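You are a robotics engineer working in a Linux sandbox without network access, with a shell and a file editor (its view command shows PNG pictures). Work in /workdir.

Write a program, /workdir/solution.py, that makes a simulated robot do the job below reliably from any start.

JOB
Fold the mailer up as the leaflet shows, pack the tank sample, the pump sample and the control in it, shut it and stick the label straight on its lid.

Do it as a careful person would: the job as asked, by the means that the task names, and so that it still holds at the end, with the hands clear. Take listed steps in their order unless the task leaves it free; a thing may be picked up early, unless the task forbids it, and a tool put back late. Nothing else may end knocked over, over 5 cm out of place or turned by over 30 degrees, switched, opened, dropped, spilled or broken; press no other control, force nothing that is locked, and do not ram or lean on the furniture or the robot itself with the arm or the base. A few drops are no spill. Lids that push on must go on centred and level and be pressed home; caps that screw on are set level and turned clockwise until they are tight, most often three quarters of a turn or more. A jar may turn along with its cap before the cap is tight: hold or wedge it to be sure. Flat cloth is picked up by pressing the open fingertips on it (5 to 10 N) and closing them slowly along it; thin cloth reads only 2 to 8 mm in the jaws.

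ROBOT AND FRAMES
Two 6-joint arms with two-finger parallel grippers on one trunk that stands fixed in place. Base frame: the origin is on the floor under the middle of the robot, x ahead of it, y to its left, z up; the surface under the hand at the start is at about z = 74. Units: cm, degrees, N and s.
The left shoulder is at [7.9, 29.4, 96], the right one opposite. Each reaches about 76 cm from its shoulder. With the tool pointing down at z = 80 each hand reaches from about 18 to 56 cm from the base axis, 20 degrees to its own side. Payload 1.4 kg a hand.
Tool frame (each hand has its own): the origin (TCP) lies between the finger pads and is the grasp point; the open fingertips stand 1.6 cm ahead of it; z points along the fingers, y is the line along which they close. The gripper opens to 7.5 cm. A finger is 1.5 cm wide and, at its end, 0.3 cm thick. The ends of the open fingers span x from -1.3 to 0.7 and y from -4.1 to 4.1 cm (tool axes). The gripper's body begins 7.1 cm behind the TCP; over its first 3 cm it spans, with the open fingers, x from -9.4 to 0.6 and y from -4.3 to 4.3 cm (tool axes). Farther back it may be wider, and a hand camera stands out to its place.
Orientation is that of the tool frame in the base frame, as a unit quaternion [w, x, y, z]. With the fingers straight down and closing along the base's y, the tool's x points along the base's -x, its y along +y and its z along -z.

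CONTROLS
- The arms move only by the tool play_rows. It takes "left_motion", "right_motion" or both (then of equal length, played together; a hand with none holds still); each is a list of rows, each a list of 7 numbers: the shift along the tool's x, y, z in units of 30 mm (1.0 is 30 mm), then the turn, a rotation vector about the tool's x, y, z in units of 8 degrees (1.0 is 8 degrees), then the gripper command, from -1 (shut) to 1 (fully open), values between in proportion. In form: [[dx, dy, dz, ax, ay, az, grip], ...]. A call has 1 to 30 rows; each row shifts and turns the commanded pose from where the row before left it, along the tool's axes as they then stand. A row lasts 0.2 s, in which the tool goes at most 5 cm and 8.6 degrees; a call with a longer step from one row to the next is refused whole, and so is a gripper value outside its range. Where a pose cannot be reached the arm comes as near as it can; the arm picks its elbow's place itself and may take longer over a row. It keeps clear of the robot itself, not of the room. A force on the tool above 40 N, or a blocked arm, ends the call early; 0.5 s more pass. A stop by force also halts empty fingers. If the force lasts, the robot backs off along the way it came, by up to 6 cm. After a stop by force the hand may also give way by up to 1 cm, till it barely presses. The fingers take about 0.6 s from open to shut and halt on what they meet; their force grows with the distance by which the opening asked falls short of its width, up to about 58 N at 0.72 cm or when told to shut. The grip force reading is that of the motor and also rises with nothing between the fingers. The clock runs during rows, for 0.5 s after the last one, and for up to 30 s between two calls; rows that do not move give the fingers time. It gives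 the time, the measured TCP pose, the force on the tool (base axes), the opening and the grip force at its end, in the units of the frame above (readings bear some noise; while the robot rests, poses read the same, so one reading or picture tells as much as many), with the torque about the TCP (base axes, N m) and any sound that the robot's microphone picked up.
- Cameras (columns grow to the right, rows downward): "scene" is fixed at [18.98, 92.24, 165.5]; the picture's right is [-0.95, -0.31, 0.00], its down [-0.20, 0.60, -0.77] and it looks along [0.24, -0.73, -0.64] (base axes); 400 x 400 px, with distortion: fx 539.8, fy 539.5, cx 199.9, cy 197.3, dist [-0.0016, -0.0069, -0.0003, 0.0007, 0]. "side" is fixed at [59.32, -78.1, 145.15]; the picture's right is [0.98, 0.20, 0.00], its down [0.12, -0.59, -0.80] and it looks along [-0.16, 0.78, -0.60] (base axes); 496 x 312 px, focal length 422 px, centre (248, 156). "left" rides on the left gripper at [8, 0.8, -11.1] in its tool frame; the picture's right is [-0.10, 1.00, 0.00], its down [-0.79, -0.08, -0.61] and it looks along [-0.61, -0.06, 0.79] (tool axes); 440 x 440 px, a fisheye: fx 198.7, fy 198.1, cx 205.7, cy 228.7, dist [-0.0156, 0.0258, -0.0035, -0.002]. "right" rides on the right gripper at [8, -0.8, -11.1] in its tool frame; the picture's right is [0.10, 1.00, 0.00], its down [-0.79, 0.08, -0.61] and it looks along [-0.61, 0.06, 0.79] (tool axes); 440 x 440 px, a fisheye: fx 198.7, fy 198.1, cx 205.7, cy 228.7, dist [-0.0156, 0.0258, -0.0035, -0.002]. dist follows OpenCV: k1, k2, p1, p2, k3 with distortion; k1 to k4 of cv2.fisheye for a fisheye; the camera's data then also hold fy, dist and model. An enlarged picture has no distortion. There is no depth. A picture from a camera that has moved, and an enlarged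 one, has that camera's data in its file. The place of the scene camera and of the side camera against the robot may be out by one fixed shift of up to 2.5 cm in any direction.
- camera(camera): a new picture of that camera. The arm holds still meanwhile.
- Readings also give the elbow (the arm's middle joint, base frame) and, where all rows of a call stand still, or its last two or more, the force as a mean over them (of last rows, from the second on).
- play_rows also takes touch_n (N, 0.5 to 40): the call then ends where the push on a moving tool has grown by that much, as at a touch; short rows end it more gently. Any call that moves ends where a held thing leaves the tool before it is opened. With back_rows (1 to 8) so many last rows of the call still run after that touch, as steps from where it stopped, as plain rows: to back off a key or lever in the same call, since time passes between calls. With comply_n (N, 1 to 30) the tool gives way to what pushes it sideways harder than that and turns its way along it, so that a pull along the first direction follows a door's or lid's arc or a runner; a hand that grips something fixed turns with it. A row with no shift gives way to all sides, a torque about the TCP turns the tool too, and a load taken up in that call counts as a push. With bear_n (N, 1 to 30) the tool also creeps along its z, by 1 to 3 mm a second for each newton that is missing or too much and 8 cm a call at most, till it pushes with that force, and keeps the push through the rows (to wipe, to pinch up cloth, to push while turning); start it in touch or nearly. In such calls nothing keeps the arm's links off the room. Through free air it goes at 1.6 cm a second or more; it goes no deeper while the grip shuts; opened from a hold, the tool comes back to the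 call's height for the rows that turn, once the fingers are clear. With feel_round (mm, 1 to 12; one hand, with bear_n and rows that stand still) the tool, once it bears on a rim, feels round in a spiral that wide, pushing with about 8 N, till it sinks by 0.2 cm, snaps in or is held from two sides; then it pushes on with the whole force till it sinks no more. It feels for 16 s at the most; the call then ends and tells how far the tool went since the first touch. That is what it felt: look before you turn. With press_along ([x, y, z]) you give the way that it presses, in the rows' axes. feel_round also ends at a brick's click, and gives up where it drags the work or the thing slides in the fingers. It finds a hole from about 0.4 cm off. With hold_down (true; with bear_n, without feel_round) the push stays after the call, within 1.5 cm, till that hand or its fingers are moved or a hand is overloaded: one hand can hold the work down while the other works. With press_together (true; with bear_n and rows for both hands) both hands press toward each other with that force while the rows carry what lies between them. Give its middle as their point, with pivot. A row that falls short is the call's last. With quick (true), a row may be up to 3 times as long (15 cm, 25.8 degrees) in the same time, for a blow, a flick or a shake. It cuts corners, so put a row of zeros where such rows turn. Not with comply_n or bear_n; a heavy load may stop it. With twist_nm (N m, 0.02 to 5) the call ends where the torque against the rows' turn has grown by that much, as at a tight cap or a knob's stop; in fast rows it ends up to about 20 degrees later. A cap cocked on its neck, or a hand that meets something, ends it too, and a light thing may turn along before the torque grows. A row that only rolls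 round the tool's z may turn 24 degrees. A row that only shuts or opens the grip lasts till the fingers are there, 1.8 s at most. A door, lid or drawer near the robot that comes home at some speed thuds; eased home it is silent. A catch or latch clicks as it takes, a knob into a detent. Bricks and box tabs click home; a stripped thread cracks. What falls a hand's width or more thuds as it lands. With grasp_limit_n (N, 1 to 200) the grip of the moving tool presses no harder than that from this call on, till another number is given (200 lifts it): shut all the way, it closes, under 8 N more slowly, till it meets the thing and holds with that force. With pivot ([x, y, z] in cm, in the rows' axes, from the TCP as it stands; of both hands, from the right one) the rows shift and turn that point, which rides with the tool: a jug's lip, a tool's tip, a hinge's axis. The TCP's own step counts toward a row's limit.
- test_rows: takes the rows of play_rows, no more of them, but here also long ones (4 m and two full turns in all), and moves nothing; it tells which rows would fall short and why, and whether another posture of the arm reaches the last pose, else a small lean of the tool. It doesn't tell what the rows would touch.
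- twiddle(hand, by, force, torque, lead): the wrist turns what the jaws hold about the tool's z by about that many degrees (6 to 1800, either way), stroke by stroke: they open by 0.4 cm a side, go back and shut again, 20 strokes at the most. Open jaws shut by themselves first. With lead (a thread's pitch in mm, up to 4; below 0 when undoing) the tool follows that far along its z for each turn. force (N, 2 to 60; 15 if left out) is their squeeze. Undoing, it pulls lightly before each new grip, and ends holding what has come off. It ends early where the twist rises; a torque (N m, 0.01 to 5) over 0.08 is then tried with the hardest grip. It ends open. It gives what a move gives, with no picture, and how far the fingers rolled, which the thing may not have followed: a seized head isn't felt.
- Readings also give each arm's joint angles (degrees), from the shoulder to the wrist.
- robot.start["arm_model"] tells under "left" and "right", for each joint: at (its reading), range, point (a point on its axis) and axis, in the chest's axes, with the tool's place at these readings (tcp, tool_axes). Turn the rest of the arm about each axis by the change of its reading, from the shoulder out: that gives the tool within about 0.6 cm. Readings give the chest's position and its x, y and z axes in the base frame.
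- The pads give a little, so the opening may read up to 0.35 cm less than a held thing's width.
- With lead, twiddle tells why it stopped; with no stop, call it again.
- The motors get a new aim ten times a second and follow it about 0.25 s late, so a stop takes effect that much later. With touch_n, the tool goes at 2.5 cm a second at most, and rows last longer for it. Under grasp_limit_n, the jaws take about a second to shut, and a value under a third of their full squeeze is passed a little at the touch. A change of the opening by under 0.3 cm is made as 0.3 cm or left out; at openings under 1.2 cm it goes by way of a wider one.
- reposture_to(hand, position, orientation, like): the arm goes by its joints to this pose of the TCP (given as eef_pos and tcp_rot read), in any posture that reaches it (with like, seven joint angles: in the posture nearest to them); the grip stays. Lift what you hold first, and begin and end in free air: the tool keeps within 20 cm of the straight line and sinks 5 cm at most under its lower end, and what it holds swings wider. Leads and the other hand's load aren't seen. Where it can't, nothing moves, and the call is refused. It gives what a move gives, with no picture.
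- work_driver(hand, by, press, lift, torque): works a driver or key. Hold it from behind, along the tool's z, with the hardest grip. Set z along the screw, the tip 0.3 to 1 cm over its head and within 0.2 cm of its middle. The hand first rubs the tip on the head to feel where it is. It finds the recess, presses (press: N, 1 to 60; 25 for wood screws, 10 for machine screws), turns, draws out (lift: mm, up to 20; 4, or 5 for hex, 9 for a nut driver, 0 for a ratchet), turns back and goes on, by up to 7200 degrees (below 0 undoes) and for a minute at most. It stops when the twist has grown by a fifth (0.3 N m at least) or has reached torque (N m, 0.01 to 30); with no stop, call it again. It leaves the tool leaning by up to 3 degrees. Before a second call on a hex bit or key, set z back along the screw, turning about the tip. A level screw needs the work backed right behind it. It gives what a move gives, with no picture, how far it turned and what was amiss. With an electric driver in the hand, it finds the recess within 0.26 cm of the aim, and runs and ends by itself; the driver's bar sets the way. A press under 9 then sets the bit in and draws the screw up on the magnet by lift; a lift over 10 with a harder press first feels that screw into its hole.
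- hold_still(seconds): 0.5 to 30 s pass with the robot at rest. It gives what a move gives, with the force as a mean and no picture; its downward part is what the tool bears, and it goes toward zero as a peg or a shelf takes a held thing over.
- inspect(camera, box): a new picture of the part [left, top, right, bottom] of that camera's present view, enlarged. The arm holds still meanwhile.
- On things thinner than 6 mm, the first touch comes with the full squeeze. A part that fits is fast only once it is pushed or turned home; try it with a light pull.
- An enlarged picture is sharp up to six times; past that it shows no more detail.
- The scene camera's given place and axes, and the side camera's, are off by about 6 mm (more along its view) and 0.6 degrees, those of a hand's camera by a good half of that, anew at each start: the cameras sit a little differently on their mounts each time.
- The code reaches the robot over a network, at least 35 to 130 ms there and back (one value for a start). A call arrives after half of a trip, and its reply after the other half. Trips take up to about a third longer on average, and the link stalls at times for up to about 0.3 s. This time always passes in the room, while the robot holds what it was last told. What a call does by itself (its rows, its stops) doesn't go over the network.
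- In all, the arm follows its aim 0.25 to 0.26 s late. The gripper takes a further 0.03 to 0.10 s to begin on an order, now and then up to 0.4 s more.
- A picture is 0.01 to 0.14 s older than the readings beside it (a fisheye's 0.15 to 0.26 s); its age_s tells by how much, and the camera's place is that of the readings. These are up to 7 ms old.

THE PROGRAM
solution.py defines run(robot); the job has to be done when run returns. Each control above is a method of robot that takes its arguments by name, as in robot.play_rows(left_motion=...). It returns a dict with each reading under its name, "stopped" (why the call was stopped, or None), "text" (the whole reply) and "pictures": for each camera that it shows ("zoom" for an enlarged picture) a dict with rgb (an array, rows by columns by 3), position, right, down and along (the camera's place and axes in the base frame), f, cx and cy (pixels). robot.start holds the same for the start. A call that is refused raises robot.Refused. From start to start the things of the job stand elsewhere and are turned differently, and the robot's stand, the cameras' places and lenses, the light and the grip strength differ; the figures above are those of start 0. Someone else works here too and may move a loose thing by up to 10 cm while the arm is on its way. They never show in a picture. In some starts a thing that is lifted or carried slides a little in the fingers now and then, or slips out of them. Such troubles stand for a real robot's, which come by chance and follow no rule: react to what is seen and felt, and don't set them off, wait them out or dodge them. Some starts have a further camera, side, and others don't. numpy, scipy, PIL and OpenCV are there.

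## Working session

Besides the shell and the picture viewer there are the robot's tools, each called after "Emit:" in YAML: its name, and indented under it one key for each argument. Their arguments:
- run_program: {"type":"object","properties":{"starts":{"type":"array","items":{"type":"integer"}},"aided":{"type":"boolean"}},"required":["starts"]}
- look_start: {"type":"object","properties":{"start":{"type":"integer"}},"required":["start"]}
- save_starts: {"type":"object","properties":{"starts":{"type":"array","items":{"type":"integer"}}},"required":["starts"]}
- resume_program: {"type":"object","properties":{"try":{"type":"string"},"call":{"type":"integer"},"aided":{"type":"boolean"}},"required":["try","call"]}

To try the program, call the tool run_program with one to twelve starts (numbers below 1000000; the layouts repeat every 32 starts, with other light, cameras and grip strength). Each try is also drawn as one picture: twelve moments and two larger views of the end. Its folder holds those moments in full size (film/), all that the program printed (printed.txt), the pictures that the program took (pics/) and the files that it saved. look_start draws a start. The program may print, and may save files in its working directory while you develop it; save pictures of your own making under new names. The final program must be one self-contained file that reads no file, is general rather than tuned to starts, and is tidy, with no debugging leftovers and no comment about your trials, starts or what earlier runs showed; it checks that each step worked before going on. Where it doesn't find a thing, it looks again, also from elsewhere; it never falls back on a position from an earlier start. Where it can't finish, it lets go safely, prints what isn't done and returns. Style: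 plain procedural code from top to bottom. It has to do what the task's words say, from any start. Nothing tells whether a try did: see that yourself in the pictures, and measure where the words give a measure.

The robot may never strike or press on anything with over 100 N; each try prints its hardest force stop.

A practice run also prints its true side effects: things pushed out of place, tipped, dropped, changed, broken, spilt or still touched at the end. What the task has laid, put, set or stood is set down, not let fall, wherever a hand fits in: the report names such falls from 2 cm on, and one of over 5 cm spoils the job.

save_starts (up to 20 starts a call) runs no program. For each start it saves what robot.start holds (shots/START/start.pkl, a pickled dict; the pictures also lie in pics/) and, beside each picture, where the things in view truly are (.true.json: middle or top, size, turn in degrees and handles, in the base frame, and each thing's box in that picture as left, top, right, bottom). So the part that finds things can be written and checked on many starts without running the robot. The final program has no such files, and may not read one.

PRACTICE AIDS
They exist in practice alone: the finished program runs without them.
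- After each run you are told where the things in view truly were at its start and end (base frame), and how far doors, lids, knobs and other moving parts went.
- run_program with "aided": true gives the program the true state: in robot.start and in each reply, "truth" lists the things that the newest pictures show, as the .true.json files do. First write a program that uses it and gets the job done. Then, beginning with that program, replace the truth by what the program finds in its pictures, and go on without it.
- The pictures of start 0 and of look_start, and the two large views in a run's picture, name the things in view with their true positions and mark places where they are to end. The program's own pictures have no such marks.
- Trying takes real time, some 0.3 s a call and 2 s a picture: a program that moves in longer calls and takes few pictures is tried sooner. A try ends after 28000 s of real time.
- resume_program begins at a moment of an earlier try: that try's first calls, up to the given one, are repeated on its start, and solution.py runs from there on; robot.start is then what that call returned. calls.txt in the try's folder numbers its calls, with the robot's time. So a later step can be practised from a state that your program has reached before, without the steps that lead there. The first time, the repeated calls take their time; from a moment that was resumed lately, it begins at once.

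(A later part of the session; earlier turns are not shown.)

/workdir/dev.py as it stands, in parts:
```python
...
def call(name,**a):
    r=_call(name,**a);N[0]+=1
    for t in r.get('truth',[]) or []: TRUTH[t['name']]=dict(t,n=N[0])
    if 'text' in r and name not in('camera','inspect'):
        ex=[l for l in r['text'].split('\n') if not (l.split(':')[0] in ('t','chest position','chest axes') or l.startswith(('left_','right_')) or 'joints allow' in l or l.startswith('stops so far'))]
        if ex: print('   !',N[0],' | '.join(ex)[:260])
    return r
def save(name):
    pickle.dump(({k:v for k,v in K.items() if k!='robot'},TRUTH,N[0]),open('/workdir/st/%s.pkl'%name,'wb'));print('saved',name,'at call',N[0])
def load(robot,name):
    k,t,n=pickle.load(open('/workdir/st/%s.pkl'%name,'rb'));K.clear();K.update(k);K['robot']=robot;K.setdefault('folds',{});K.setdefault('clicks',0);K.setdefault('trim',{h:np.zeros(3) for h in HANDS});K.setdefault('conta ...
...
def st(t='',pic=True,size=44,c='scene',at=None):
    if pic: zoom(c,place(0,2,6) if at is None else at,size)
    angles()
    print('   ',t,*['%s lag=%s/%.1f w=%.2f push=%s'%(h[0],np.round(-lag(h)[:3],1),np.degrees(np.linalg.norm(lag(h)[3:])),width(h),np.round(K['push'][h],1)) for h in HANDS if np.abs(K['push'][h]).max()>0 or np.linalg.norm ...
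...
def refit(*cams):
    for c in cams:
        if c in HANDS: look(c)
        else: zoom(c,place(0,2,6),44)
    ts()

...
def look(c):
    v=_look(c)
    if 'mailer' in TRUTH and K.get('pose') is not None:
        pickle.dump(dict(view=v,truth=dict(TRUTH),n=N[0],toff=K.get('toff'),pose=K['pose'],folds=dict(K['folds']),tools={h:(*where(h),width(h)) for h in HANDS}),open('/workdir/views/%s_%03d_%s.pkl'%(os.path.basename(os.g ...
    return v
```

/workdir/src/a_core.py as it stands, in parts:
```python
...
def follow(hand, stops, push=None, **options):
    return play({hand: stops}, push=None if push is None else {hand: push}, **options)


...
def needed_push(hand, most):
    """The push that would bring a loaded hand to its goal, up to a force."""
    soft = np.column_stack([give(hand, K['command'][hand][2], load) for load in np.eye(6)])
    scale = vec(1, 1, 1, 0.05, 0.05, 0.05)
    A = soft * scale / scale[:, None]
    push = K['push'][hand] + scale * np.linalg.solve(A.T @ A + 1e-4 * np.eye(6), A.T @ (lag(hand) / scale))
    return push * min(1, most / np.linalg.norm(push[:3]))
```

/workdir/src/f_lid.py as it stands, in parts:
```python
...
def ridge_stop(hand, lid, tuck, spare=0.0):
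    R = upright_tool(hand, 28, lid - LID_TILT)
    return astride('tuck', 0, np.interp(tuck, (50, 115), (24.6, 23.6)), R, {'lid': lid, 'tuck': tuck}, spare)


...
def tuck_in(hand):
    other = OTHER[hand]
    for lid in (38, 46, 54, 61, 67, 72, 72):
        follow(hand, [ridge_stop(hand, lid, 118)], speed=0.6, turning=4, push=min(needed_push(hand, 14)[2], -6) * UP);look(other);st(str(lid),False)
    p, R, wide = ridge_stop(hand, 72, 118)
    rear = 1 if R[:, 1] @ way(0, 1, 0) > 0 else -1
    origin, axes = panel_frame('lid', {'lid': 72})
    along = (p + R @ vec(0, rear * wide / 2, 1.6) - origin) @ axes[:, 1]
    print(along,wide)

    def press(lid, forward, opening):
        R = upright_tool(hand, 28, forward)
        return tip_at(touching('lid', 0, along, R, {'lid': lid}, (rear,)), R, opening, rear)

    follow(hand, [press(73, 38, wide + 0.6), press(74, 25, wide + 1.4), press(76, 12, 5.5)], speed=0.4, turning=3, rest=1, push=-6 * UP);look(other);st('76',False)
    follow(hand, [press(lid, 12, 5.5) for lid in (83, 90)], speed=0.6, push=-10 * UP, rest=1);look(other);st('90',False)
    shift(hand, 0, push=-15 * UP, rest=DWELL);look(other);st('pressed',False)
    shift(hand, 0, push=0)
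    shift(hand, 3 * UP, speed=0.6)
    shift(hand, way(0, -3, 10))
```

```bash
cd /workdir; cat src/e_fold.py; cat dev.py
```

```text
# ---------------------------------------------------------------- folding

# Rows for which a crease is kept folded, so that it takes its set.
DWELL = 24


def lerp(a, b, count):
    return [tuple(np.add(a, np.subtract(b, a) * k / count)) for k in range(1, count + 1)]


def pry_front_wall(hand):
    """One fingertip pins the base, the other one takes the wall's edge and lifts it by rocking the hand."""
    start, x = K['folds'].get('front', 0.0), 3.5 * ACROSS[hand]
    inset = min(2.0, 7.1 - 5.72 * cos(start))
    pin = place(x, inset - 5.15, CARD)

    def rocked(degrees):
        return tool(way(0, -sin(degrees - 2.3), -cos(degrees - 2.3)), way(ACROSS[hand], 0, 0))

    def edge(fold):
        return vec(inset + 5.72 * cos(fold), 5.72 * sin(fold))

    def bearing(fold):
        return np.degrees(np.arctan2(*edge(fold)[::-1]))

    finger = 1 if rocked(0)[:, 1] @ way(0, 1, 0) > 0 else -1
    follow(hand, [tip_at(pin + 5 * UP, rocked(0), OPEN, finger), tip_at(pin + 1.5 * UP, rocked(0), OPEN, finger)])
    follow(hand, [tip_at(pin + 0.7 * UP, rocked(0), OPEN, finger)], speed=0.4)
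    settle(hand)
    K['contact'][hand] = vec(0, finger * (1.5 if start < 4 else 3.5), 1.6)
    follow(hand, [tip_at(pin, rocked(0), OPEN, finger)] * 2, speed=0.4, push=-16 * UP)
    follow(hand, [(*tip_at(pin, rocked(0), edge(start)[0], finger)[:2], 0)], grasp_limit_n=12, rest=1)
    K['contact'][hand] = vec(0, finger * 3.3, 1.6)
    stops = []
    for fold in np.linspace(start, start + (24 if start < 4 else 46), 7)[1:]:
        rock = bearing(fold) - bearing(start)
        stops.append((*tip_at(pin, rocked(rock), edge(fold) @ vec(cos(rock), sin(rock)), finger)[:2], 0))
    sh('shut',hand,finger)
    follow(hand, stops, push=-26 * UP, turning=4)
    sh('rocked',hand,finger);angles()
    follow(hand, [tip_at(pin, rocked(rock), width(hand), finger)], push=-3 * UP, grasp_limit_n=200)
    follow(hand, [tip_at(pin + 0.3 * UP, rocked(rock), OPEN, finger), tip_at(pin + 8 * UP, rocked(rock / 2), OPEN, finger)], push=0)
    K['contact'][hand] = vec(0, 0, 1.6)


def wall_grip(hand, x, fold, lean=0.0, opening=0, height=4.0, base=None):
    """The stop at which a hand holds the front wall from above, leaning outward."""
    origin, axes = panel_frame('front', {'front': fold}, base)
    side = ACROSS[hand]
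    return origin + axes @ vec(x, -5.15 - height, 0), axes @ tool((-side * sin(lean), cos(lean), 0), (side, 0, 0)), opening


def leaning(hand, outward, forward=0.0, camera=(0, -1, 0)):
    """Tool axes with the hand leaning out to its own side and the fingers pointing toward the lid by so many degrees."""
    return tool(way(-ACROSS[hand] * np.tan(np.radians(outward)), np.tan(np.radians(forward)), -1), way(*camera))


def hold_down(hand, x, y, R, force=18):
    spot = place(x, y, CARD)
    follow(hand, [tip_at(spot + 8 * UP, R), tip_at(spot + UP, R)])
    follow(hand, [tip_at(spot, R)], speed=0.5)
    shift(hand, 0, push=-force * UP)


def let_up(hand, height=9):
    shift(hand, 0.3 * UP, push=0)
    shift(hand, height * UP)


def take_wall(hand, x, lean, fold):
    """Take the front wall by its faces, from above."""
    p, R, _ = wall_grip(hand, x, fold, lean, height=3.6)
    up = panel_frame('front', {'front': fold})[1] @ vec(0, -1, 0)
    follow(hand, [(p + 4.5 * up + 5 * UP, R, 3.5), (p + 4.5 * up, R, 3.5)])
    follow(hand, [(p + 0.5 * up, R, 3.5)], speed=1.5)
    settle(hand)
    follow(hand, [(p, R, 3.5), (p, R, 0)], rest=2)


def note_grip(hand):
    """Keep where the holding hand is in the mailer's frame. Under a push the arm gives a little more than it reads."""
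    (origin, axes), (p, R) = frame_of(K['pose']), where(hand)
    K['grip'] = axes.T @ (p - 0.06 * K['push'][hand][:3] - origin), axes.T @ R


def carrying(base):
    """The stop at which the holding hand has the mailer's base at a frame."""
    origin, axes = base
    return origin + axes @ K['grip'][0], axes @ K['grip'][1], 0


def aloft(pose, height, roll, pitch=0.0):
    """The base's frame when it is lifted, rolled left side up and pitched about its front crease."""
    origin, axes = frame_of(pose)
    rolled = axes @ spin((0, 1, 0), roll)
    pitched = rolled @ spin((1, 0, 0), pitch)
    return origin + height * UP + (rolled - pitched) @ vec(0, -5.15, 0), pitched


def back_grip(fold, base, opening=0, out=0.0):
    """The stop at which the left hand has the back wall's corner between its fingers, from the side."""
    origin, axes = panel_frame('back', {'back': fold}, base)
    R = axes @ tool((cos(28), -sin(28), 0), (0, -1, 0))
    return origin + axes @ vec(-7.7, 10, 0) - out * R[:, 2], R, opening


def side_tool(hand, lean, tilt=21.0, base=None):
    """Tool axes with the jaws closing across the mailer, the hand leaning out to its own side and toward the front."""
    axes = frame_of(K['pose'])[1] if base is None else base[1]
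    return axes @ tool((-ACROSS[hand] * sin(lean) * cos(tilt), sin(tilt), -cos(lean) * cos(tilt)), (0, -1, 0))


def lifted(hand, part):
    """The base's frame when it is so far on the way up, with the hand's side higher."""
    return aloft(K['pose'], 8 * part, -10 * part * ACROSS[hand])


def side_stop(hand, lift, outer, over, a, b, lean=None, opening=None, gap=0.0):
    """The stop at which the fingertips lie on the inner and the outer side wall, a and b from the strip between them."""
    side, base = ACROSS[hand], lifted(hand, lift)
    folds = {hand + ' outer': outer, hand + ' top': over / 2, hand + ' inner': over / 2}
    upper = on_panel(hand + ' inner', side * (15.24 + a), 0, -CARD / 2 - gap, folds, base)
    chord = (upper - on_panel(hand + ' outer', side * (14.6 - b), 0, -CARD / 2, folds, base)) @ base[1]
    lean = np.degrees(np.arctan2(chord[2], -side * chord[0])) if lean is None else lean
    R = side_tool(hand, lean, np.interp(over, (20, 110), (21, 33)), base)
    finger = 1 if R[:, 1] @ base[1] @ vec(-side * cos(lean), 0, sin(lean)) > 0 else -1
    return tip_at(upper, R, np.linalg.norm(chord) if opening is None else opening, finger)


def upright_tool(hand, outward, forward=0.0):
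    """Tool axes with the jaws closing from front to back and the camera on the hand's own side."""
    return leaning(hand, outward, forward, (ACROSS[hand], 0, 0))


def raise_walls(site):
    """Tip the blank up by its front wall, take the back wall from the side and fold it well over. That hand keeps its hold."""
    def both(x, yaw, front, back, roll, height, opening=0, out=0):
        base = aloft(site + (x, 0, yaw), height, roll)
        return wall_grip('right', 5, front, 20, 0, 3.6, base), back_grip(back, base, opening, out)

    def together(steps, **options):
        stops = [both(*step) for step in steps]
        assert play({'right': [s[0] for s in stops], 'left': [s[1] for s in stops]}, **options)

    take_wall('right', 5, 20, K['folds']['front'] + 8)
    tipped, nearly, down = (-3, 31, 68, 0, 26, 6.6), (-1, 10, 75, 50, 10, 2.6), (0, 0, 75, 80, 0, 0)
    assert follow('right', [wall_grip('right', 5, 68, 20, 0, 3.6)] + [both(-3, 31, 68, 0, roll, height)[0] for roll, height in ((0, 0.5), (2, 2), (12, 4.3), (26, 6.6))], speed=1.5, turning=4, rest=1)
    settle('right')
    shift('right', 0)
    p, R, _ = both(*tipped, 5, 8.5)[1]
    assert follow('left', by_joints('left', (p + 6 * UP, R, 5)) + [(p, R, 5)])
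    together([(*tipped, 5, 0)], speed=2)
    together([(*tipped, 0, 0)], rest=2)
    assert width('left') > 0.1
    together(lerp(tipped, nearly, 4) + lerp(nearly, down, 3), speed=2, turning=6, rest=1)
    K['pose'], base = site, frame_of(site)
    p, R, _ = both(*down)[0]
    follow('right', [(p, R, 3), (p, R, 3), (p - 6 * R[:, 2], R, 3), (p - 6 * R[:, 2] + way(14, 0, 3), R, 3)])
    assert follow('left', [back_grip(fold, base) for fold in (95, 115, 130)], push=5 * way(0, -0.5, -1), turning=6, rest=DWELL)
    follow('left', [back_grip(fold, base) for fold in (115, 100, 88)], push=-8 * UP, turning=6)


# Points on the lower part of a finger, from its pad outward, in the tool frame.
FINGER_END = np.array([(x, y, 1.6 - up) for up in np.arange(0, 4.1, 0.25) for x, y in (
    (0.65, 0), (-0.55 - 0.86 * up, 0), (0.65, 0.2 + 0.186 * up + 0.24 * max(up - 2.85, 0)), (-0.55 - 0.86 * up, 0.2 + 0.07 * up))])


def touching(name, x, y, R, folds, fingers=(1, -1)):
    """Where the fingertips are when the given fingers, with their tips over a point of a panel, just touch its outside."""
    origin, axes = panel_frame(name, folds)
    tip = origin + axes @ vec(x, y, 0)
    points = (tip + np.vstack([FINGER_END * (1, f, 1) - (0, 0, 1.6) for f in fingers]) @ R.T - origin) @ axes
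    outline = np.float32(PANELS[name][3])
    depth = max(z for u, v, z in points if cv2.pointPolygonTest(outline, (u, v), False) >= 0)
    return tip - (depth + CARD / 2) * axes[:, 2]


def sweep(hand, name, stop_at, fold, end, most, rest=0):
    """Push a flap round its crease, no faster than the soft arm follows, while the holding hand takes up the push."""
    other, outward = OTHER[hand], PANELS[name][2]
    crease = panel_frame(name)[1] @ vec(outward[1], -outward[0], 0)
    for step in range(int((end - fold) / 10) + 4):
        behind = 15 * lag(hand)[:3] @ panel_frame(name, {name: fold})[1][:, 2]
        if fold == end and behind < 5:
            break
        ahead = min(np.clip(24 - behind, 5, 18), end - fold)
        fold = min(fold + ahead + 1e-6, end)
        stop, push = stop_at(fold), needed_push(hand, most * np.interp(fold, (70, 110), (0.4, 1)))
        push[:3] = spin(crease, ahead) @ push[:3]
        level, arm = push[:3] * (1, 1, 0), (stop[0] - K['goal'][other][0]) / 100
        brace = np.r_[K['push'][other][2] * UP - 0.5 * level, -0.5 * cross(arm, level)[2] * UP]
        assert play({hand: [stop], other: [(*K['goal'][other], None)]}, push={hand: push, other: brace}, speed=0.8)
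        K.get('verbose') and print('    sw',round(fold),np.round(push[:3]@frame_of(K['pose'])[1],1),np.round(-lag(hand)[:3]@frame_of(K['pose'])[1],1),np.round(-lag(other)[:3]@frame_of(K['pose'])[1],1))
    if rest:
        shift(hand, 0, rest=rest)


def ease_off(hand, stops, speed=1.0):
    """Let a flap come back slowly along stops."""
    other = OTHER[hand]
    play({hand: stops, other: [(*K['goal'][other], None)] * len(stops)}, push={hand: 0, other: K['push'][other][2] * UP}, speed=speed)


def crease_front_wall(hand, most=158):
    """Press the front wall down onto the base with the shut fingers, so that it will stand upright by itself."""
    def stop(fold):
        R = upright_tool(hand, 15, np.interp(fold, (90, 150), (24, 12)))
        return tip_at(touching('front', 2 * ACROSS[hand], -9.7, R, {'front': fold}), R)

    start = K['folds']['front'] - 15
    p, R, _ = stop(start)
    assert follow(hand, by_joints(hand, (p - 5 * R[:, 2], R, SHUT)) + [(p, R, SHUT)], speed=3)
    sweep(hand, 'front', stop, start, most, 24, DWELL);look(hand);st('pressed',False)
    ease_off(hand, [stop(fold) for fold in (140, 120, 100, 90, 80, 70)])
    shift(hand, -5 * K['goal'][hand][1][:, 2])


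def back_ear_stop(hand, fold):
    name, R = hand + ' back ear', side_tool(hand, 45, np.interp(fold, (30, 140), (6, 39)))
    return tip_at(touching(name, ACROSS[hand] * 12.1, 7.4, R, {name: fold, 'back': 88}), R)


def front_ear_stop(hand, fold, backing):
    """The rear finger is low on the ear, so that the wall stays up. Past 50 degrees the other one goes in front of the wall."""
    name, R = hand + ' front ear', upright_tool(hand, np.interp(fold, (0, 30, 90, 140), (36, 45, 45, 31)), np.interp(fold, (50, 100), (20, 0)))
    rear = 1 if R[:, 1] @ way(0, 1, 0) > 0 else -1
    tip = touching(name, ACROSS[hand] * np.interp(fold, (20, 80, 140), (12.4, 11.2, 11.7)), -6.8, R, {name: fold, 'front': 87}, (rear,))
    return tip_at(tip, R, max(SHUT, (tip - place(0, -backing, 0)) @ way(0, 1, 0) * np.interp(fold, (75, 100), (0, 1))), rear)


def fold_back_ear(hand, most=148):
    """Sweep the ear round with the shut fingers till it lies near its wall, and hold it there a moment."""
    start = K['folds'].get(hand + ' back ear', 0) - 25
    p, R, _ = back_ear_stop(hand, start)
    assert follow(hand, by_joints(hand, (p - 6 * R[:, 2] + 2 * UP, R, SHUT)) + [(p - 4 * R[:, 2], R, SHUT), (p, R, SHUT)], speed=3)
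    sweep(hand, hand + ' back ear', lambda fold: back_ear_stop(hand, fold), start, most, 8, DWELL)
    look(hand);st('ear',False)
    p, R, _ = back_ear_stop(hand, 62)
    ease_off(hand, [back_ear_stop(hand, fold) for fold in (135, 115, 95, 78, 62)])
    follow(hand, [(p - 6 * R[:, 2], R, SHUT)])


def fold_front_ear(hand, most=146):
    """Sweep the ear round with one finger and pinch it toward its wall, which that stands upright."""
    start = K['folds'].get(hand + ' front ear', 0) - 35
    p, R, wide = front_ear_stop(hand, start, 7)
    assert follow(hand, by_joints(hand, (p - 6 * R[:, 2] + 2 * UP, R, wide)) + [(p - 4 * R[:, 2], R, wide), (p, R, wide)], speed=3)
    assert follow(hand, [front_ear_stop(hand, fold, 7) for fold in np.linspace(start, 50, 5)[1:]], speed=1, push=way(-ACROSS[hand], 0.5, 0))
    assert follow(hand, [front_ear_stop(hand, fold, 7) for fold in (62, 75, 88, 100)], speed=1, push=2 * way(-ACROSS[hand], 0, 0), rest=1)
    assert follow(hand, [front_ear_stop(hand, *step) for step in lerp((100, 7), (most, 5.2), 4)], speed=0.7, rest=DWELL, push=1.5 * way(-ACROSS[hand], 0, 0))
    look(hand);st('ear',False)
    follow(hand, [front_ear_stop(hand, *step) for step in lerp((most, 5.2), (110, 5.2), 2) + lerp((110, 5.2), (100, 7), 3)], speed=0.4, push=0)
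    p, R, wide = front_ear_stop(hand, 100, 7)
    p = p + way(2 * ACROSS[hand], 0, 0)
    follow(hand, [(p, R, wide), (p - 8 * R[:, 2], R, wide)])


def raise_side(hand):
    """Lift the mailer, get the upper finger under the side's flat strip and set the mailer down, so that the strip folds up."""
    other = OTHER[hand]
    under, touch = (1, 0, 0, 3.6, 0, 60, 5, 3.0), (0.7, 10, 6, 3.8, 0, 58, 5, 0.2)
    half, level = (0.3, 42, 12, 4, 0, 55, 5, 0.2), (0, 65, 12, 4, 0, 53, 5, 0.2)
    p, R, _ = side_stop(hand, 1, 0, 0, 8, 0, 60, 5, 3.0)
    assert follow(hand, by_joints(hand, (p + 5 * UP, R, 5)))
    follow(other, [carrying(aloft(K['pose'], 1.5, 0)), carrying(lifted(hand, 1))], push=0, turning=3, speed=1.5, rest=1)
    follow(hand, [(p, R, 5)], speed=2);look(hand);st('lifted',False)
    follow(hand, [side_stop(hand, *under)], speed=2)
    steps = lerp(under, touch, 2) + lerp(touch, half, 3) + lerp(half, level, 2)
    assert play({hand: [side_stop(hand, *step) for step in steps], other: [carrying(lifted(hand, step[0])) for step in steps]}, speed=1.2)
    shift(other, 0, push=-10 * UP);look(hand);st('level',False)


def roll_over(hand):
    """Stand the side wall up, turn its inner half over with the upper finger and squeeze the two halves together."""
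    side = ACROSS[hand]
    follow(hand, [side_stop(hand, 0, fold, 10, 4, 0, 54, 5, 0.2) for fold in (77, 88)], speed=1.2, push=2 * way(-side, 0, 0))
    for a, b in (((10, 55), (50, 52)), ((50, 52), (90, 45))):
        follow(hand, [side_stop(hand, 0, 90, over, 4, 0, lean, 5.4, 0.1) for over, lean in lerp(a, b, 3)], speed=1,
               push=4 * way(-side * cos(b[0]), 0, -sin(b[0])), rest=1)
    for a, b in ((90, 125), (125, 155), (155, 180)):
        follow(hand, [side_stop(hand, 0, 90, over, 4, 3.8) for over in np.linspace(a, b, 4)[1:]], speed=1, turning=4,
               push=-(3 + 4 * sin(b)) * UP, rest=1)


def click_home(hand):
    """Squeeze the double wall lightly and slide the fingers down on it, which drags its tab into the slot."""
    clicks = K['clicks']
    set_jaws(hand, 0, grasp_limit_n=10, rest=4)
    for force in (12, 18, 24):
        if K['clicks'] == clicks:
            shift(hand, 0, push=-force * UP, rest=2)
    shift(hand, 0, push=0)
    return K['clicks'] > clicks


def hold_side(hand):
    """Take a finished side wall from above."""
    R = side_tool(hand, 0, 25)
    p = tip_at(place(8.47 * ACROSS[hand], 0, 1.5), R)[0]
    follow(hand, [(p - 7 * R[:, 2], R, 3), (p - R[:, 2], R, 3)], speed=2.5)
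    follow(hand, [(p, R, 3), (p, R, 0)], rest=3)
    shift(hand, 0, push=-10 * UP)
    note_grip(hand)


def let_go(hand):
    shift(hand, 0, push=0)
    set_jaws(hand, 3, grasp_limit_n=200)
    shift(hand, -8 * K['goal'][hand][1][:, 2])


def slide(hand, pose):
    """Slide the mailer to a pose by the wall that is held."""
    follow(hand, [carrying(aloft(K['pose'], 0.3, 0))], push=0)
    assert follow(hand, [carrying(aloft(pose, 0.3, 0))], speed=2, turning=5)
    follow(hand, [carrying(frame_of(pose))], push=-10 * UP, rest=1)
    K['pose'] = pose
# development helpers: loads the src files into this namespace
import glob,pickle,time,json,os
for _f in sorted(glob.glob('/workdir/src/*.py')): exec(compile(open(_f).read(),_f,'exec'))
np.set_printoptions(precision=2,suppress=True,linewidth=180)
TRUTH={};N=[0]
_call=call
def call(name,**a):
    r=_call(name,**a);N[0]+=1
    for t in r.get('truth',[]) or []: TRUTH[t['name']]=dict(t,n=N[0])
    if 'text' in r and name not in('camera','inspect'):
        ex=[l for l in r['text'].split('\n') if not (l.split(':')[0] in ('t','chest position','chest axes') or l.startswith(('left_','right_')) or 'joints allow' in l or l.startswith('stops so far'))]
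        if ex: print('   !',N[0],' | '.join(ex)[:260])
    return r
def save(name):
    pickle.dump(({k:v for k,v in K.items() if k!='robot'},TRUTH,N[0]),open('/workdir/st/%s.pkl'%name,'wb'));print('saved',name,'at call',N[0])
def load(robot,name):
    k,t,n=pickle.load(open('/workdir/st/%s.pkl'%name,'rb'));K.clear();K.update(k);K['robot']=robot;K.setdefault('folds',{});K.setdefault('clicks',0);K.setdefault('trim',{h:np.zeros(3) for h in HANDS});K.setdefault('contact',{h:vec(0,0,1.6) for h in HANDS});K.setdefault('push',{h:np.zeros(3) for h in HANDS});K['push']={h:np.r_[v,np.zeros(3)][:6] for h,v in K['push'].items()};TRUTH.update(t);N[0]=n
def truth_pose():
    t=TRUTH['mailer'];return vec(*t['centre'][:2],t['yaw'])
def angles():
    t=TRUTH['mailer'];last=max(x['n'] for x in TRUTH.values())
    print('   T#%d'%N[0],t['centre'],t['yaw'],t['tilt'],' '.join('%s%s=%.0f'%('' if x['n']==last else '~',x['name'][7:].replace('right ','R').replace('left ','L').replace(' wall','').replace(' ',''),x['now']) for x in TRUTH.values() if 'now' in x and abs(x['now'])>0.9 and not (K.get('brief') and not any(w in x['name'] for w in ('lid','tuck')))))
def show(tag,h,tip=(0,0,1.6)):
    p,R=where(h);g,G=K['goal'][h];o,M=frame_of(K['pose'])
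    print('#%d %s %s t=%.0f tip=%s lag=%s/%.1f F=%s w=%.2f'%(N[0],tag,h,K['last']['t'],M.T@(p+R@vec(*tip)-o),M.T@(p-g),angle_between(R,G),M.T@K['last'][h+'_wrist_force'],width(h)))
def loadpic(f):
    f=f.replace('.png','').replace('.json',''); c=json.load(open(f+'.json'))
    c['rgb']=cv2.imread(f+'.png')[:,:,::-1].copy(); return c
def zoom(c,P,size):
    k=K['fixviews'][c]; u=project(k,np.asarray(P,float))[0]; s=size/2*k['f'][0]/np.linalg.norm(P-k['p']);H,W=k['rgb'].shape[:2]
    return call('inspect',camera=c,box=[int(max(0,u[0]-s)),int(max(0,u[1]-s)),int(min(W,u[0]+s)),int(min(H,u[1]+s))])['pictures']['zoom']
def tsync(c='scene',size=45):
    """pose from the truth (dev only), through a zoom of a fixed camera"""
    zoom(c,place(0,3,4),size)
    K['pose']=truth_pose()+K['toff'];angles()
def tip(h,f=0):
    p,R=where(h);o,M=frame_of(K['pose']);return M.T@(p+R@vec(0,f*width(h)/2,1.6)-o)
def sh(t,h,f=0):
    p,R=where(h);g,G=K['goal'][h];o,M=frame_of(K['pose'])
    print('#%d %s %s tip=%s lag=%s/%.1f F=%s w=%.2f/%.0fN'%(N[0],t,h[0],tip(h,f),M.T@(p-g),angle_between(R,G),np.round(M.T@K['last'][h+'_wrist_force']),width(h),K['last'][h+'_gripper_force']))

TN={'front':'front wall','back':'back wall','lid':'lid','tuck':'tuck flap'}
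for _s in ('left','right'):
    TN.update({_s+' front ear':_s+' front ear',_s+' back ear':_s+' back ear',_s+' outer':_s+' outer wall',_s+' top':_s+' wall top',_s+' inner':_s+' inner wall',_s+' wing':_s+' lid wing'})
def tfold():
    for k,v in TN.items():
        if 'mailer '+v in TRUTH: K['folds'][k]=TRUTH['mailer '+v]['now']
def ts(show=True):
    """pose and folds from the newest truth"""
    t=TRUTH['mailer'];K['pose']=truth_pose()+K['toff'];tfold()
    if show: angles()
_tsync=tsync
def tsync(c='scene',size=45):
    _tsync(c,size);tfold()
# gripper as points in the tool frame
def _hull(V,n=7):
    V=np.array(V,float);out=[V]
    for i in range(len(V)):
        for j in range(i): out.append(V[i]+(V[j]-V[i])*np.linspace(0,1,2+int(np.linalg.norm(V[j]-V[i])/0.6))[1:-1,None])
    return np.vstack(out)
_F=np.vstack([_hull([(0.65,0,1.6),(-0.55,0,1.6),(0.65,0.2,1.6),(-0.55,0.2,1.6),(0.65,0.73,-1.25),(0.65,0,-1.25),(-3,0,-1.25),(-3,0.4,-1.25)]),
    _hull([(0.65,0.73,-1.25),(0.65,0,-1.25),(-3,0,-1.25),(-3,0.4,-1.25),(0.7,2.6,-5.6),(0.7,0,-7),(0.7,2.6,-7),(-8,0,-7),(-8,1.0,-7)])])
_B=_hull([(x,y,z) for x in(-9.4,0.6) for y in(-4.4,4.4) for z in(-7.1,-10)])
_W=np.array([(-4.4+3.2*cos(a),3.2*sin(a),z) for a in range(0,360,20) for z in np.arange(-10,-25,-0.8)])
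_C=np.vstack([vec(8,0,-11.4)+1.5*np.array([unit(v) for v in np.random.default_rng(0).normal(size=(60,3))]),_hull([(8,0,-11.4),(-1.5,0,-14.5)])])
def grip_points(stop):
    p,R,w=stop
    return {k:p+v@R.T for k,v in dict(fp=_F+(0,w/2,0),fm=(_F+(0,w/2,0))*(1,-1,1),body=_B,wrist=_W,cam=_C).items()}
def clear(stop,folds=None,base=None,limit=0.6):
    """which parts come nearer than limit to which panels"""
    out=[]
    for k,P in grip_points(stop).items():
        d=P[:,2].min()-TABLE
        if d<limit: out.append('%s-table %.1f'%(k,d))
        for n in PANELS:
            o,M=panel_frame(n,folds,base);Q=(P-o)@M;poly=np.array(PANELS[n][3],float)
            e=np.roll(poly,-1,0)-poly;nn=np.column_stack([e[:,1],-e[:,0]])/np.linalg.norm(e,axis=1)[:,None]
            if ((poly.mean(0)-poly)*nn).sum(1).max()>0: nn=-nn
            d2=(Q[:,:2]@nn.T-(poly*nn).sum(1)).max(1);dz=np.abs(Q[:,2])-0.15
            d=np.hypot(np.maximum(d2,0),np.maximum(dz,0)).min()
            if d<limit: out.append('%s-%s %.1f'%(k,n,d))
    return out
def tryrows(paths):
    """test_rows on stops; returns the text"""
    a={}
    for h,st in paths.items():
        p,R,q=K['command'][h];rows=[]
        for s in st:
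            b,B,q,_=reading_for(h,s[0],s[1],q)
            rows.append([*(R.T@(b-p)/3).tolist(),*(np.degrees(rotvec(R.T@B))/8).tolist(),float((s[2] if s[2] is not None else 7.5)/7.5*2-1)]);p,R=b,B
        a[h+'_motion']=rows
    try: return _call('test_rows',**a)['text']
    except K['robot'].Refused as e: return 'refused '+str(e)
def arm_points(h,p,R,w=1.0):
    """sample points of the arm (nominal), with part index"""
    foot=K['arm'][h]['point'][0]
    q0=np.radians([-SIDE[h]*np.degrees(np.arctan2(p[1]-foot[1],p[0]-foot[0])),35,100,30,90,0])
    a,A,q,miss=reading_for(h,p,R,q0);_,_,P,X=forward(h,q)
    L=lambda u,v,n:u+(v-u)*np.linspace(0,1,n)[:,None]
    T=lambda *v:a+A@vec(*v)
    parts=[L(P[2],P[3],8),L(P[3],P[4],3),L(P[4],P[5],3),L(T(-4.4,0,-13),T(-4.4,0,-10),2),
      np.array([T(x,y,-8.6) for x in(-8,-4.4,-0.8) for y in(-3,0,3)]),np.array([T(-1.2,s*(w/2+0.7),-4) for s in(1,-1)]+[T(-4.5,s*(w/2+0.4),-5) for s in(1,-1)]),
      np.array([T(0,s*w/2,0.6) for s in(1,-1)]),L(T(8,0.8*SIDE[h],-11.3),T(2,0,-13),3)]
    return np.vstack(parts),np.concatenate([[i]*len(x) for i,x in enumerate(parts)]),miss,q
_RAD=np.array([4.2,2.9,4.5,4.6,0,0,0,0.7])
def apart(a,b):
    """(planner's margin, true gap between the grippers) for a left and a right stop"""
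    A,ia,_,_=arm_points('left',*a[:2]);B,ib,_,_=arm_points('right',*b[:2])
    from scipy.spatial import cKDTree
    P=np.vstack(list(grip_points(a).values()));Q=np.vstack(list(grip_points(b).values()))
    return round((np.linalg.norm(A[:,None]-B[None],axis=2)-_RAD[ia][:,None]-_RAD[ib][None]).min(),1),round(cKDTree(P).query(Q)[0].min(),1)
def trunk(h,s):
    P,i,_,_=arm_points(h,*s[:2]);return round((np.linalg.norm(np.maximum(np.abs(P-vec(0,0,74))-vec(17.7,70,11),0),axis=1)-_RAD[i])[i>=1].min(),1)
def joints(h,s): return np.round(np.degrees(arm_points(h,*s[:2])[3]))

def st(t='',pic=True,size=44,c='scene',at=None):
    if pic: zoom(c,place(0,2,6) if at is None else at,size)
    angles()
    print('   ',t,*['%s lag=%s/%.1f w=%.2f push=%s'%(h[0],np.round(-lag(h)[:3],1),np.degrees(np.linalg.norm(lag(h)[3:])),width(h),np.round(K['push'][h],1)) for h in HANDS if np.abs(K['push'][h]).max()>0 or np.linalg.norm(lag(h)[:3])>0.4 or width(h)<7])
def lerp(a,b,n): return [tuple(np.array(a)+(np.array(b)-np.array(a))*k/n) for k in range(1,n+1)]
np.set_printoptions(precision=2,suppress=True,linewidth=180,formatter={'float':lambda x:'%g'%round(x+0.0,2)})
def armclear(h,s,folds=None,base=None):
    """least distance from the forearm's and wrist's axes to the panels"""
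    P,i,_,_=arm_points(h,*s[:2]);P=P[i<=2];best=(99,'')
    for n in PANELS:
        o,M=panel_frame(n,folds,base);Q=(P-o)@M;poly=np.array(PANELS[n][3],float)
        d=np.hypot(np.linalg.norm(np.maximum(np.maximum(poly.min(0)-Q[:,:2],Q[:,:2]-poly.max(0)),0),axis=1),Q[:,2]).min()
        best=min(best,(round(float(d),1),n))
    return best
_POLY={}
for _n in PANELS:
    _p=np.array(PANELS[_n][3],float);_e=np.roll(_p,-1,0)-_p;_nn=np.column_stack([_e[:,1],-_e[:,0]])/np.linalg.norm(_e,axis=1)[:,None]
    if ((_p.mean(0)-_p)*_nn).sum(1).max()>0: _nn=-_nn
    _POLY[_n]=(_nn,(_p*_nn).sum(1))
def pdist(P,n,folds=None,base=None):
    o,M=panel_frame(n,folds,base);Q=(P-o)@M;nn,c=_POLY[n]
    return np.hypot(np.maximum((Q[:,:2]@nn.T-c).max(1),0),np.maximum(np.abs(Q[:,2])-0.15,0))
def gaps(stop,folds=None,base=None,tipzone=1.8,skip=()):
    """least distances (without the fingertips): to panels, with the name, and the lowest point's height"""
    P=np.vstack(list(grip_points(stop).values()));P=P[(P-stop[0])@stop[1][:,2]<1.6-tipzone]
    d=min((round(float(pdist(P,n,folds,base).min()),1),n) for n in PANELS if n not in skip)
    Q=P[(P-stop[0])@stop[1][:,2]<-4]
    return d,round(float(Q[:,2].min()-TABLE),1)
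def lean_tool(hand,out,front,spin_,base=None):
    axes=frame_of(K['pose'])[1] if base is None else base[1];s=ACROSS[hand]
    R=tool((-s*sin(out)*cos(front),sin(front),-cos(out)*cos(front)),(0,-1,0))
    return axes@R@spin(UP,s*spin_)

def refit(*cams):
    for c in cams:
        if c in HANDS: look(c)
        else: zoom(c,place(0,2,6),44)
    ts()

_look=look
def look(c):
    v=_look(c)
    if 'mailer' in TRUTH and K.get('pose') is not None:
        pickle.dump(dict(view=v,truth=dict(TRUTH),n=N[0],toff=K.get('toff'),pose=K['pose'],folds=dict(K['folds']),tools={h:(*where(h),width(h)) for h in HANDS}),open('/workdir/views/%s_%03d_%s.pkl'%(os.path.basename(os.getcwd())[:3],N[0],c),'wb'))
    return v
```

```bash
cd /workdir; cat src/b_cam.py src/c_survey.py; cat pics.sh pp.sh; ls runs | tail -5
```

```text
# ---------------------------------------------------------------- cameras

def view_of(picture):
    """A picture with its camera as a place and a matrix of the axes right, down and along."""
    u, _, v = np.linalg.svd(np.column_stack([picture['right'], picture['down'], picture['along']]))
    return dict(rgb=picture['rgb'], p=np.array(picture['position'], float), R=u @ v,
                f=vec(picture['f'], picture.get('fy', picture['f'])), c=vec(picture['cx'], picture['cy']) - 0.5,
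                fisheye=picture['dist'] if picture.get('model') == 'fisheye' else None)


def project(view, points):
    X = (np.atleast_2d(points) - view['p']) @ view['R']
    if view['fisheye'] is None:
        return X[:, :2] / np.maximum(X[:, 2:], 1e-3) * view['f'] + view['c']
    k = view['fisheye']
    r = np.hypot(X[:, 0], X[:, 1]) + 1e-9
    t = np.minimum(np.arctan2(r, X[:, 2]), 1.45)
    s = t * t
    return X[:, :2] * (t * (1 + s * (k[0] + s * (k[1] + s * (k[2] + s * k[3])))) / r)[:, None] * view['f'] + view['c']


def rays(view, pixels):
    m = (np.atleast_2d(pixels) - view['c']) / view['f']
    r = np.linalg.norm(m, axis=1) + 1e-9
    t = np.arctan(r)
    if view['fisheye'] is not None:
        k, t = view['fisheye'], r
        for _ in range(5):
            s = np.minimum(t * t, 2.1)
            t = r / (1 + s * (k[0] + s * (k[1] + s * (k[2] + s * k[3]))))
    return np.column_stack([m * (np.sin(t) / r)[:, None], np.cos(t)]) @ view['R'].T


def on_level(view, pixels, z):
    d = rays(view, pixels)
    return view['p'] + d * ((z - view['p'][2]) / np.minimum(d[:, 2], -1e-3))[:, None]


def in_picture(view, pixels):
    h, w = view['rgb'].shape[:2]
    inside = (pixels[:, 0] > 3) & (pixels[:, 0] < w - 4) & (pixels[:, 1] > 3) & (pixels[:, 1] < h - 4)
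    if view['fisheye'] is not None:
        inside &= np.linalg.norm((pixels - view['c']) / view['f'], axis=1) < 1.07
    return inside


def nudged(view, x):
    """The view with its camera shifted by x[:3] and turned by x[3:]."""
    return dict(view, p=view['p'] + x[:3], R=turn(x[3:]) @ view['R'])


def hand_view(hand, picture):
    """A hand camera's picture with the readings and the camera's given place in the tool frame."""
    view = view_of(picture)
    p, R, q = reading(hand)
    view.update(hand=hand, reading=(p, R, q), width=width(hand), mount=(R.T @ (view['p'] - p), R.T @ view['R']))
    return placed(view)


def placed(view, error=None):
    """A hand camera's view, put where the calibration says that the camera is."""
    e = K['error'][view['hand']] if error is None else error
    p, R = true_pose(view['hand'], *view['reading'], e)
    return dict(view, p=p + R @ (view['mount'][0] + e[18:21]), R=R @ turn(e[21:24]) @ view['mount'][1], tool=(p, R))


def look(camera):
    picture = call('camera', camera=camera)['pictures'][camera]
    if camera in HANDS:
        return hand_view(camera, picture)
    return nudged(view_of(picture), K['fixed'].get(camera, np.zeros(6)))


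def blueness(rgb):
    f = rgb.astype(np.float32)
    return cv2.GaussianBlur(f[..., 2] - f[..., 0], (0, 0), 0.6)


def sample(image, pixels):
    return map_coordinates(image, [pixels[..., 1], pixels[..., 0]], order=1, mode='nearest')


def find_steps(image, pixels, normals, reach):
    """The strongest fall of the image along each normal: its place, its height and the value before it."""
    s = np.arange(-reach - 3, reach + 3.01, 0.5)
    profile = sample(image, pixels[:, None] + s[None, :, None] * normals[:, None])
    fall, s = (profile[:, :-4] - profile[:, 4:])[:, 4:-4], s[6:-6]
    k = np.clip(np.argmax(fall * (1 - 0.3 * (s / reach) ** 2), 1), 1, len(s) - 2)
    i = np.arange(len(pixels))
    a, b, c = fall[i, k - 1], fall[i, k], fall[i, k + 1]
    offset = s[k] + 0.25 * np.clip((a - c) / np.minimum(a - 2 * b + c, -1e-3), -1, 1)
    return pixels + offset[:, None] * normals, b, profile[i, k + 1]


def picture_normals(view, points, tangents, outward):
    """Pixels of edge points and the edges' normals in the picture, toward the side of `outward`."""
    u = project(view, points)
    t = project(view, points + 0.05 * tangents) - u
    n = np.column_stack([t[:, 1], -t[:, 0]]) / (np.linalg.norm(t, axis=1)[:, None] + 1e-9)
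    return u, n * np.where(((project(view, points + 0.05 * outward) - u) * n).sum(1) < 0, -1, 1)[:, None]


# ---------------------------------------------------------------- the flat blank and calibration

# Half of the blank's outline, in runs, in the mailer's frame: x across, y toward the lid.
OUTLINE = [[(1.0, -10.87), (8.53, -10.87)],
           [(8.53, -10.7), (10.67, -10.53), (13.2, -9.07), (13.2, -5.78)],
           [(13.4, -5.25), (14.69, -5.25)], [(14.69, -4.85), (20.88, -4.53), (20.88, -1.0)],
           [(20.88, 1.0), (20.88, 4.53), (14.69, 4.85)], [(14.69, 5.25), (13.4, 5.25)],
           [(13.2, 5.78), (13.2, 9.07), (10.67, 10.53), (9.2, 10.65)],
           [(8.9, 11.45), (9.95, 12.1), (11.0, 13.1), (11.9, 14.25), (12.6, 15.35), (12.6, 18.41), (7.77, 20.2)],
           [(7.27, 20.9), (7.27, 23.7), (7.1, 24.55), (6.62, 25.28), (5.9, 25.76), (5.07, 25.93), (0.0, 25.93)]]
CARD = 0.3


def blank_edges():
    points, normals = [], []
    for run_ in OUTLINE:
        for a, b in zip(np.array(run_[:-1]), np.array(run_[1:])):
            length = np.linalg.norm(b - a)
            d, count = (b - a) / length, max(1, int((length - 0.4) / 0.5))
            for f in (np.arange(count) + 0.5) / count:
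                p = a + d * (0.2 + f * (length - 0.4))
                points += [(s * p[0], p[1], CARD) for s in (1, -1)]
                normals += [(s * d[1], -d[0], 0) for s in (1, -1)]
    return np.array(points), np.array(normals)


def frame_of(pose):
    """Origin and axes of something that lies on the table at (x, y, degrees)."""
    return vec(pose[0], pose[1], TABLE), spin(UP, pose[2])


def fit_camera_to_blank(view, pose, reaches):
    """Move the camera till the blank's outline fits: the view, the fit's weight matrix and the edge points used."""
    origin, axes = frame_of(pose)
    points, normals = blank_edges()
    points, normals = origin + points @ axes.T, normals @ axes.T
    blue, bright = blueness(view['rgb']), view['rgb'].max(2).astype(np.float32)
    x = np.zeros(6)
    for reach in reaches:
        u, n = picture_normals(nudged(view, x), points, np.cross(normals, UP), normals)
        found, fall, before = find_steps(blue, u, n, reach)
        good = (fall > np.maximum(10, 0.3 * before)) & (before > 15) & in_picture(view, found)
        good &= sample(bright, found + 3 * n) > 0.5 * sample(bright, found - 2.5 * n)
        fit = least_squares(lambda x: np.r_[((project(nudged(view, x), points[good]) - found[good]) * n[good]).sum(1),
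                                            x[:3] / 4, x[3:] / 0.2], x, loss='cauchy', f_scale=max(0.4, reach / 5))
        x = fit.x
    count = int((np.abs(fit.fun[:-6]) < 0.7).sum())
    return nudged(view, x), fit.jac.T @ fit.jac / 0.6 ** 2, count if count > 0.8 * good.sum() else 0


# A finger's outline as its own camera sees it, from the pad's plane outward.
FINGER = np.array([[0.7, 2.6, -5.6], [0.62, 0.73, -1.25], [0.62, 0.2, 1.55], [0.62, 0, 1.6], [-0.55, 0, 1.6], [-2.9, 0, -1.2]])
FINGER_BIAS = vec(0, 0.07, 0.13)


def fingertip_shift(views):
    """By how much the camera's given place is off, judged at the open fingertips in several pictures."""
    points, tangents, outward = [], [], []
    for a, b, parts, side in ((0, 1, np.linspace(0.3, 0.9, 8), 1), (1, 2, np.linspace(0.15, 0.85, 8), 1),
                              (3, 4, np.linspace(0.35, 0.75, 3), -1), (4, 5, np.linspace(0.15, 0.9, 8), -1)):
        for f in parts:
            for s in (1, -1):
                points.append((FINGER[a] + (FINGER[b] - FINGER[a]) * f + vec(0, views[0]['width'] / 2, 0)) * (1, s, 1))
                tangents.append(unit(FINGER[b] - FINGER[a]) * (1, s, 1))
                outward.append(vec(0, s * side, 0))
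    points, tangents, outward = np.array(points), np.array(tangents), np.array(outward)
    view = dict(views[0], p=views[0]['mount'][0], R=views[0]['mount'][1])
    dark = -cv2.GaussianBlur(np.mean([v['rgb'].max(2) for v in views], 0).astype(np.float32), (0, 0), 0.6)
    x = np.zeros(6)
    for reach in (9, 6, 3, 2):
        u, n = picture_normals(nudged(view, x), points, tangents, outward)
        found, fall, _ = find_steps(dark, u, n, reach)
        good = fall > 10
        fit = least_squares(lambda x: np.r_[((project(nudged(view, x), points[good]) - found[good]) * n[good]).sum(1),
                                            x[:3] * 0.7, x[3:] * 50], x, loss='cauchy', f_scale=max(0.4, reach / 4))
        x = fit.x
    if (np.abs(fit.fun[:-6]) < 0.6).sum() < 0.6 * len(points):
        return None
    return x[:3] + cross(x[3:], vec(0, 0, 1.6) - view['p']) - FINGER_BIAS


def sight_blank(view, reaches):
    """Keep where a hand camera stands against the flat blank, for the calibration."""
    fitted, weight, count = fit_camera_to_blank(view, K['pose'], reaches)
    if count < 70:
        return False
    origin, axes = frame_of(K['pose'])
    spread = np.linalg.inv(weight) + np.diag([0.08 ** 2] * 3 + [0.0025 ** 2] * 3)
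    K['sights'].append(dict(view=dict(view, rgb=None), p=axes.T @ (fitted['p'] - origin), R=axes.T @ fitted['R'],
                            weight=np.linalg.cholesky(np.linalg.inv(spread)).T, lie=K['lie']))
    return True


def calibrate():
    """Fit both arms' errors and each lie of the blank to all sightings."""
    lies = sorted({s['lie'] for s in K['sights']})
    K['lies'][K['lie']] = K['pose']
    x = np.r_[np.concatenate([(K['error'][hand] - ERROR_MEAN) / ERROR_SPREAD for hand in HANDS]),
              np.concatenate([K['lies'][lie] for lie in lies])]

    def sight_misfit(x, sight):
        k, j = 24 * HANDS.index(sight['view']['hand']), 48 + 3 * lies.index(sight['lie'])
        view = placed(sight['view'], ERROR_MEAN + ERROR_SPREAD * x[k:k + 24])
        origin, axes = frame_of(x[j:j + 3])
        return sight['weight'] @ np.r_[origin + axes @ sight['p'] - view['p'], rotvec(axes @ sight['R'] @ view['R'].T)]

    for _ in range(3):
        rows, values = [np.eye(48, len(x))], [x[:48]]
        for k, hand in enumerate(HANDS):
            if K['tips'].get(hand) is not None:
                lever = vec(0, 0, 1.6) - K['mount'][hand]
                row = np.zeros((3, len(x)))
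                row[:, 24 * k + 18:24 * k + 24] = np.hstack([np.eye(3), np.cross(np.eye(3), lever).T]) * ERROR_SPREAD[18:]
                rows.append(row / 0.06)
                values.append((row @ x - K['tips'][hand]) / 0.06)
        for sight in K['sights']:
            k, j = 24 * HANDS.index(sight['view']['hand']), 48 + 3 * lies.index(sight['lie'])
            value, row = sight_misfit(x, sight), np.zeros((6, len(x)))
            for i in [*range(k, k + 24), *range(j, j + 3)]:
                row[:, i] = (sight_misfit(x + 1e-3 * np.eye(1, len(x), i)[0], sight) - value) / 1e-3
            sight['misfit'] = np.linalg.norm(value)
            trust = 1.0 if len(K['sights']) < 5 else min(1, (5 / max(sight['misfit'], 1e-6)) ** 0.5)
            rows.append(row * trust)
            values.append(value * trust)
        x = x - np.linalg.lstsq(np.vstack(rows), np.concatenate(values), rcond=None)[0]
    for k, hand in enumerate(HANDS):
        K['error'][hand] = ERROR_MEAN + ERROR_SPREAD * x[24 * k:24 * k + 24]
        K['goal'][hand] = true_pose(hand, *K['command'][hand])
    for k, lie in enumerate(lies):
        K['lies'][lie] = x[48 + 3 * k:51 + 3 * k]
    K['pose'] = K['lies'][K['lie']]


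# ---------------------------------------------------------------- finding the blank

def blue_score(rgb):
    """1 where a picture shows blue card, -1 where it shows something else, 0 where it is too dark to tell."""
    f = cv2.GaussianBlur(rgb.astype(np.float32), (0, 0), 0.8)
    tint = (f[..., 2] - f[..., 0]) / (f[..., 2] + f[..., 0] + 20)
    score = np.clip((tint - 0.13) / 0.06, -1, 1)
    return np.where((score < 0) & (f.max(2) < 55), 0, score).astype(np.float32)


def table_map(view, image, z=TABLE):
    """An image of a view laid onto a level plane: rows along x from 0, columns along y from -60, 0.5 cm apart."""
    x, y = np.mgrid[0:100:0.5, -60:70:0.5]
    points = np.column_stack([x.ravel(), y.ravel(), np.full(x.size, z)])
    u = project(view, points)
    seen = in_picture(view, u) & ((points - view['p']) @ view['R'][:, 2] > 0)
    return (sample(image, u) * seen).reshape(x.shape).astype(np.float32)


def search_blank(views, yaws):
    """The pose at which the blank's shape fits the blue in the views best, and the share of it that they show."""
    blue = np.clip(sum(table_map(view, blue_score(view['rgb'])) for view in views), -1, 1)
    half = np.array([p for run_ in OUTLINE for p in run_])
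    outline = np.vstack([half, half[::-1] * (-1, 1)])
    best = (-np.inf, None)
    for yaw in yaws:
        shape = np.zeros((121, 121), np.float32)
        cv2.fillPoly(shape, [np.int32(np.round((outline @ spin(UP, yaw)[:2, :2].T * 2 + 60)[:, ::-1]))], 1)
        scores = cv2.filter2D(blue, -1, 2 * shape - cv2.dilate(shape, np.ones((9, 9))), borderType=cv2.BORDER_CONSTANT)
        i, j = np.unravel_index(np.argmax(scores), scores.shape)
        if scores[i, j] / shape.sum() > best[0]:
            best = scores[i, j] / shape.sum(), vec(i / 2, j / 2 - 60, wrap(yaw))
    return best[1], best[0]


def aimed_at_blank(view):
    """The view moved over the table till the blank shows where it is taken to lie."""
    seen, _ = search_blank([view], K['pose'][2] + np.arange(-12, 13, 3))
    (a, A), (b, B) = frame_of(seen), frame_of(K['pose'])
    return dict(view, p=b + B @ A.T @ (view['p'] - a), R=B @ A.T @ view['R'])


def within_reach(hand, p, R, room=6):
    """The place nearest to p, toward the hand's shoulder, at which the tool can stand like this."""
    toward = unit(vec(14, 30 * SIDE[hand], p[2]) - p)
    return next((p + toward * d for d in range(0, 30, 2) if slack(hand, p + toward * d, R) > room), None)


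def parking(hand):
    return vec(26, 40 * SIDE[hand], 98), tool(-UP, (-1, 0.3 * SIDE[hand], 0)), OPEN


def survey(hand):
    """Look at the flat blank from several sides, to learn where the hand truly is."""
    side, views = SIDE[hand], []
    for ahead, inward, azimuth, height in ((0.1, 0.1, 170, 17), (0.7, 0.1, 180, 12), (0.5, 0.7, 130, 12), (0, 0.9, 90, 12),
                                           (0, 0.1, 95, 13), (0.3, 0.4, 215, 12)):
        R = tool((ahead, -side * inward, -1), (cos(azimuth), side * sin(azimuth), 0))
        origin, axes = frame_of(K['pose'])
        p = within_reach(hand, origin + 3 * axes[:, 1] + vec(-3, 3 * side, height), R)
        if p is None or not move(hand, p, R, OPEN, rest=1):
            continue
        views.append(look(hand))
        K['mount'][hand] = views[0]['mount'][0]
        if sight_blank(aimed_at_blank(views[-1]), (16, 10, 6, 3, 2)):
            calibrate()
    K['tips'][hand] = fingertip_shift(views)
    calibrate()
#!/bin/bash
# usage: pics.sh cols scale [pattern] [rundir]
d=${4:-$(ls -d runs/* | tail -1)}
python3 mont.py v/a.png $1 $2 $(ls $d/pics/*.png | grep -v 000_ | grep -E "${3:-.}")
#!/bin/bash
cat $(ls -d runs/* | tail -1)/printed.txt | sed -E "${1:-s/xxx//}"
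096_start29
097_start29
098_start29
099_start29
100_start29
```

View /workdir/start0/pics/000_scene.png

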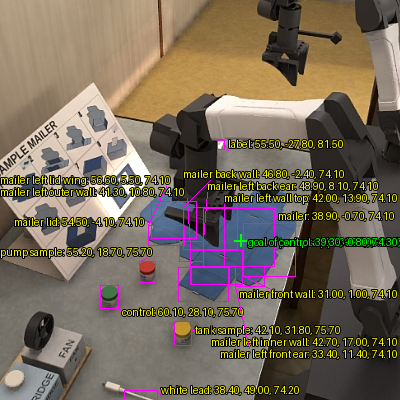

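```bash
cd /workdir; python3 - <<'E'
s=open('src/f_lid.py').read()
s=s.replace("""    for lid in (38, 46, 54, 61, 67, 72, 72):
        follow(hand, [ridge_stop(hand, lid, 118)], speed=0.6, turning=4, push=min(needed_push(hand, 14)[2], -6) * UP);look(other);st(str(lid),False)
    p, R, wide = ridge_stop(hand, 72, 118)
""","""    follow(hand, [ridge_stop(hand, 32, 122)], push=-3 * UP, rest=1);look(other);st('32',False)
    for lid in (38, 46, 54, 61, 67, 72, 72):
        follow(hand, [ridge_stop(hand, lid, 122)], speed=0.6, turning=4, push=(K['push'][hand][2] + needed_push(hand, 10)[2]) / 2 * UP);look(other);st(str(lid),False)
    p, R, wide = ridge_stop(hand, 72, 122)
""")
open('src/f_lid.py','w').write(s)
E
cat > solution.py <<'E'
import sys; sys.path.insert(0,'/workdir')
from dev import *
def run(robot):
    load(robot,'half');K['brief']=True
    tuck_in('right');refit('left','scene')
    call('hold_still',seconds=10);refit('left')
    save('shut')
E
```

```text
(no output)
```

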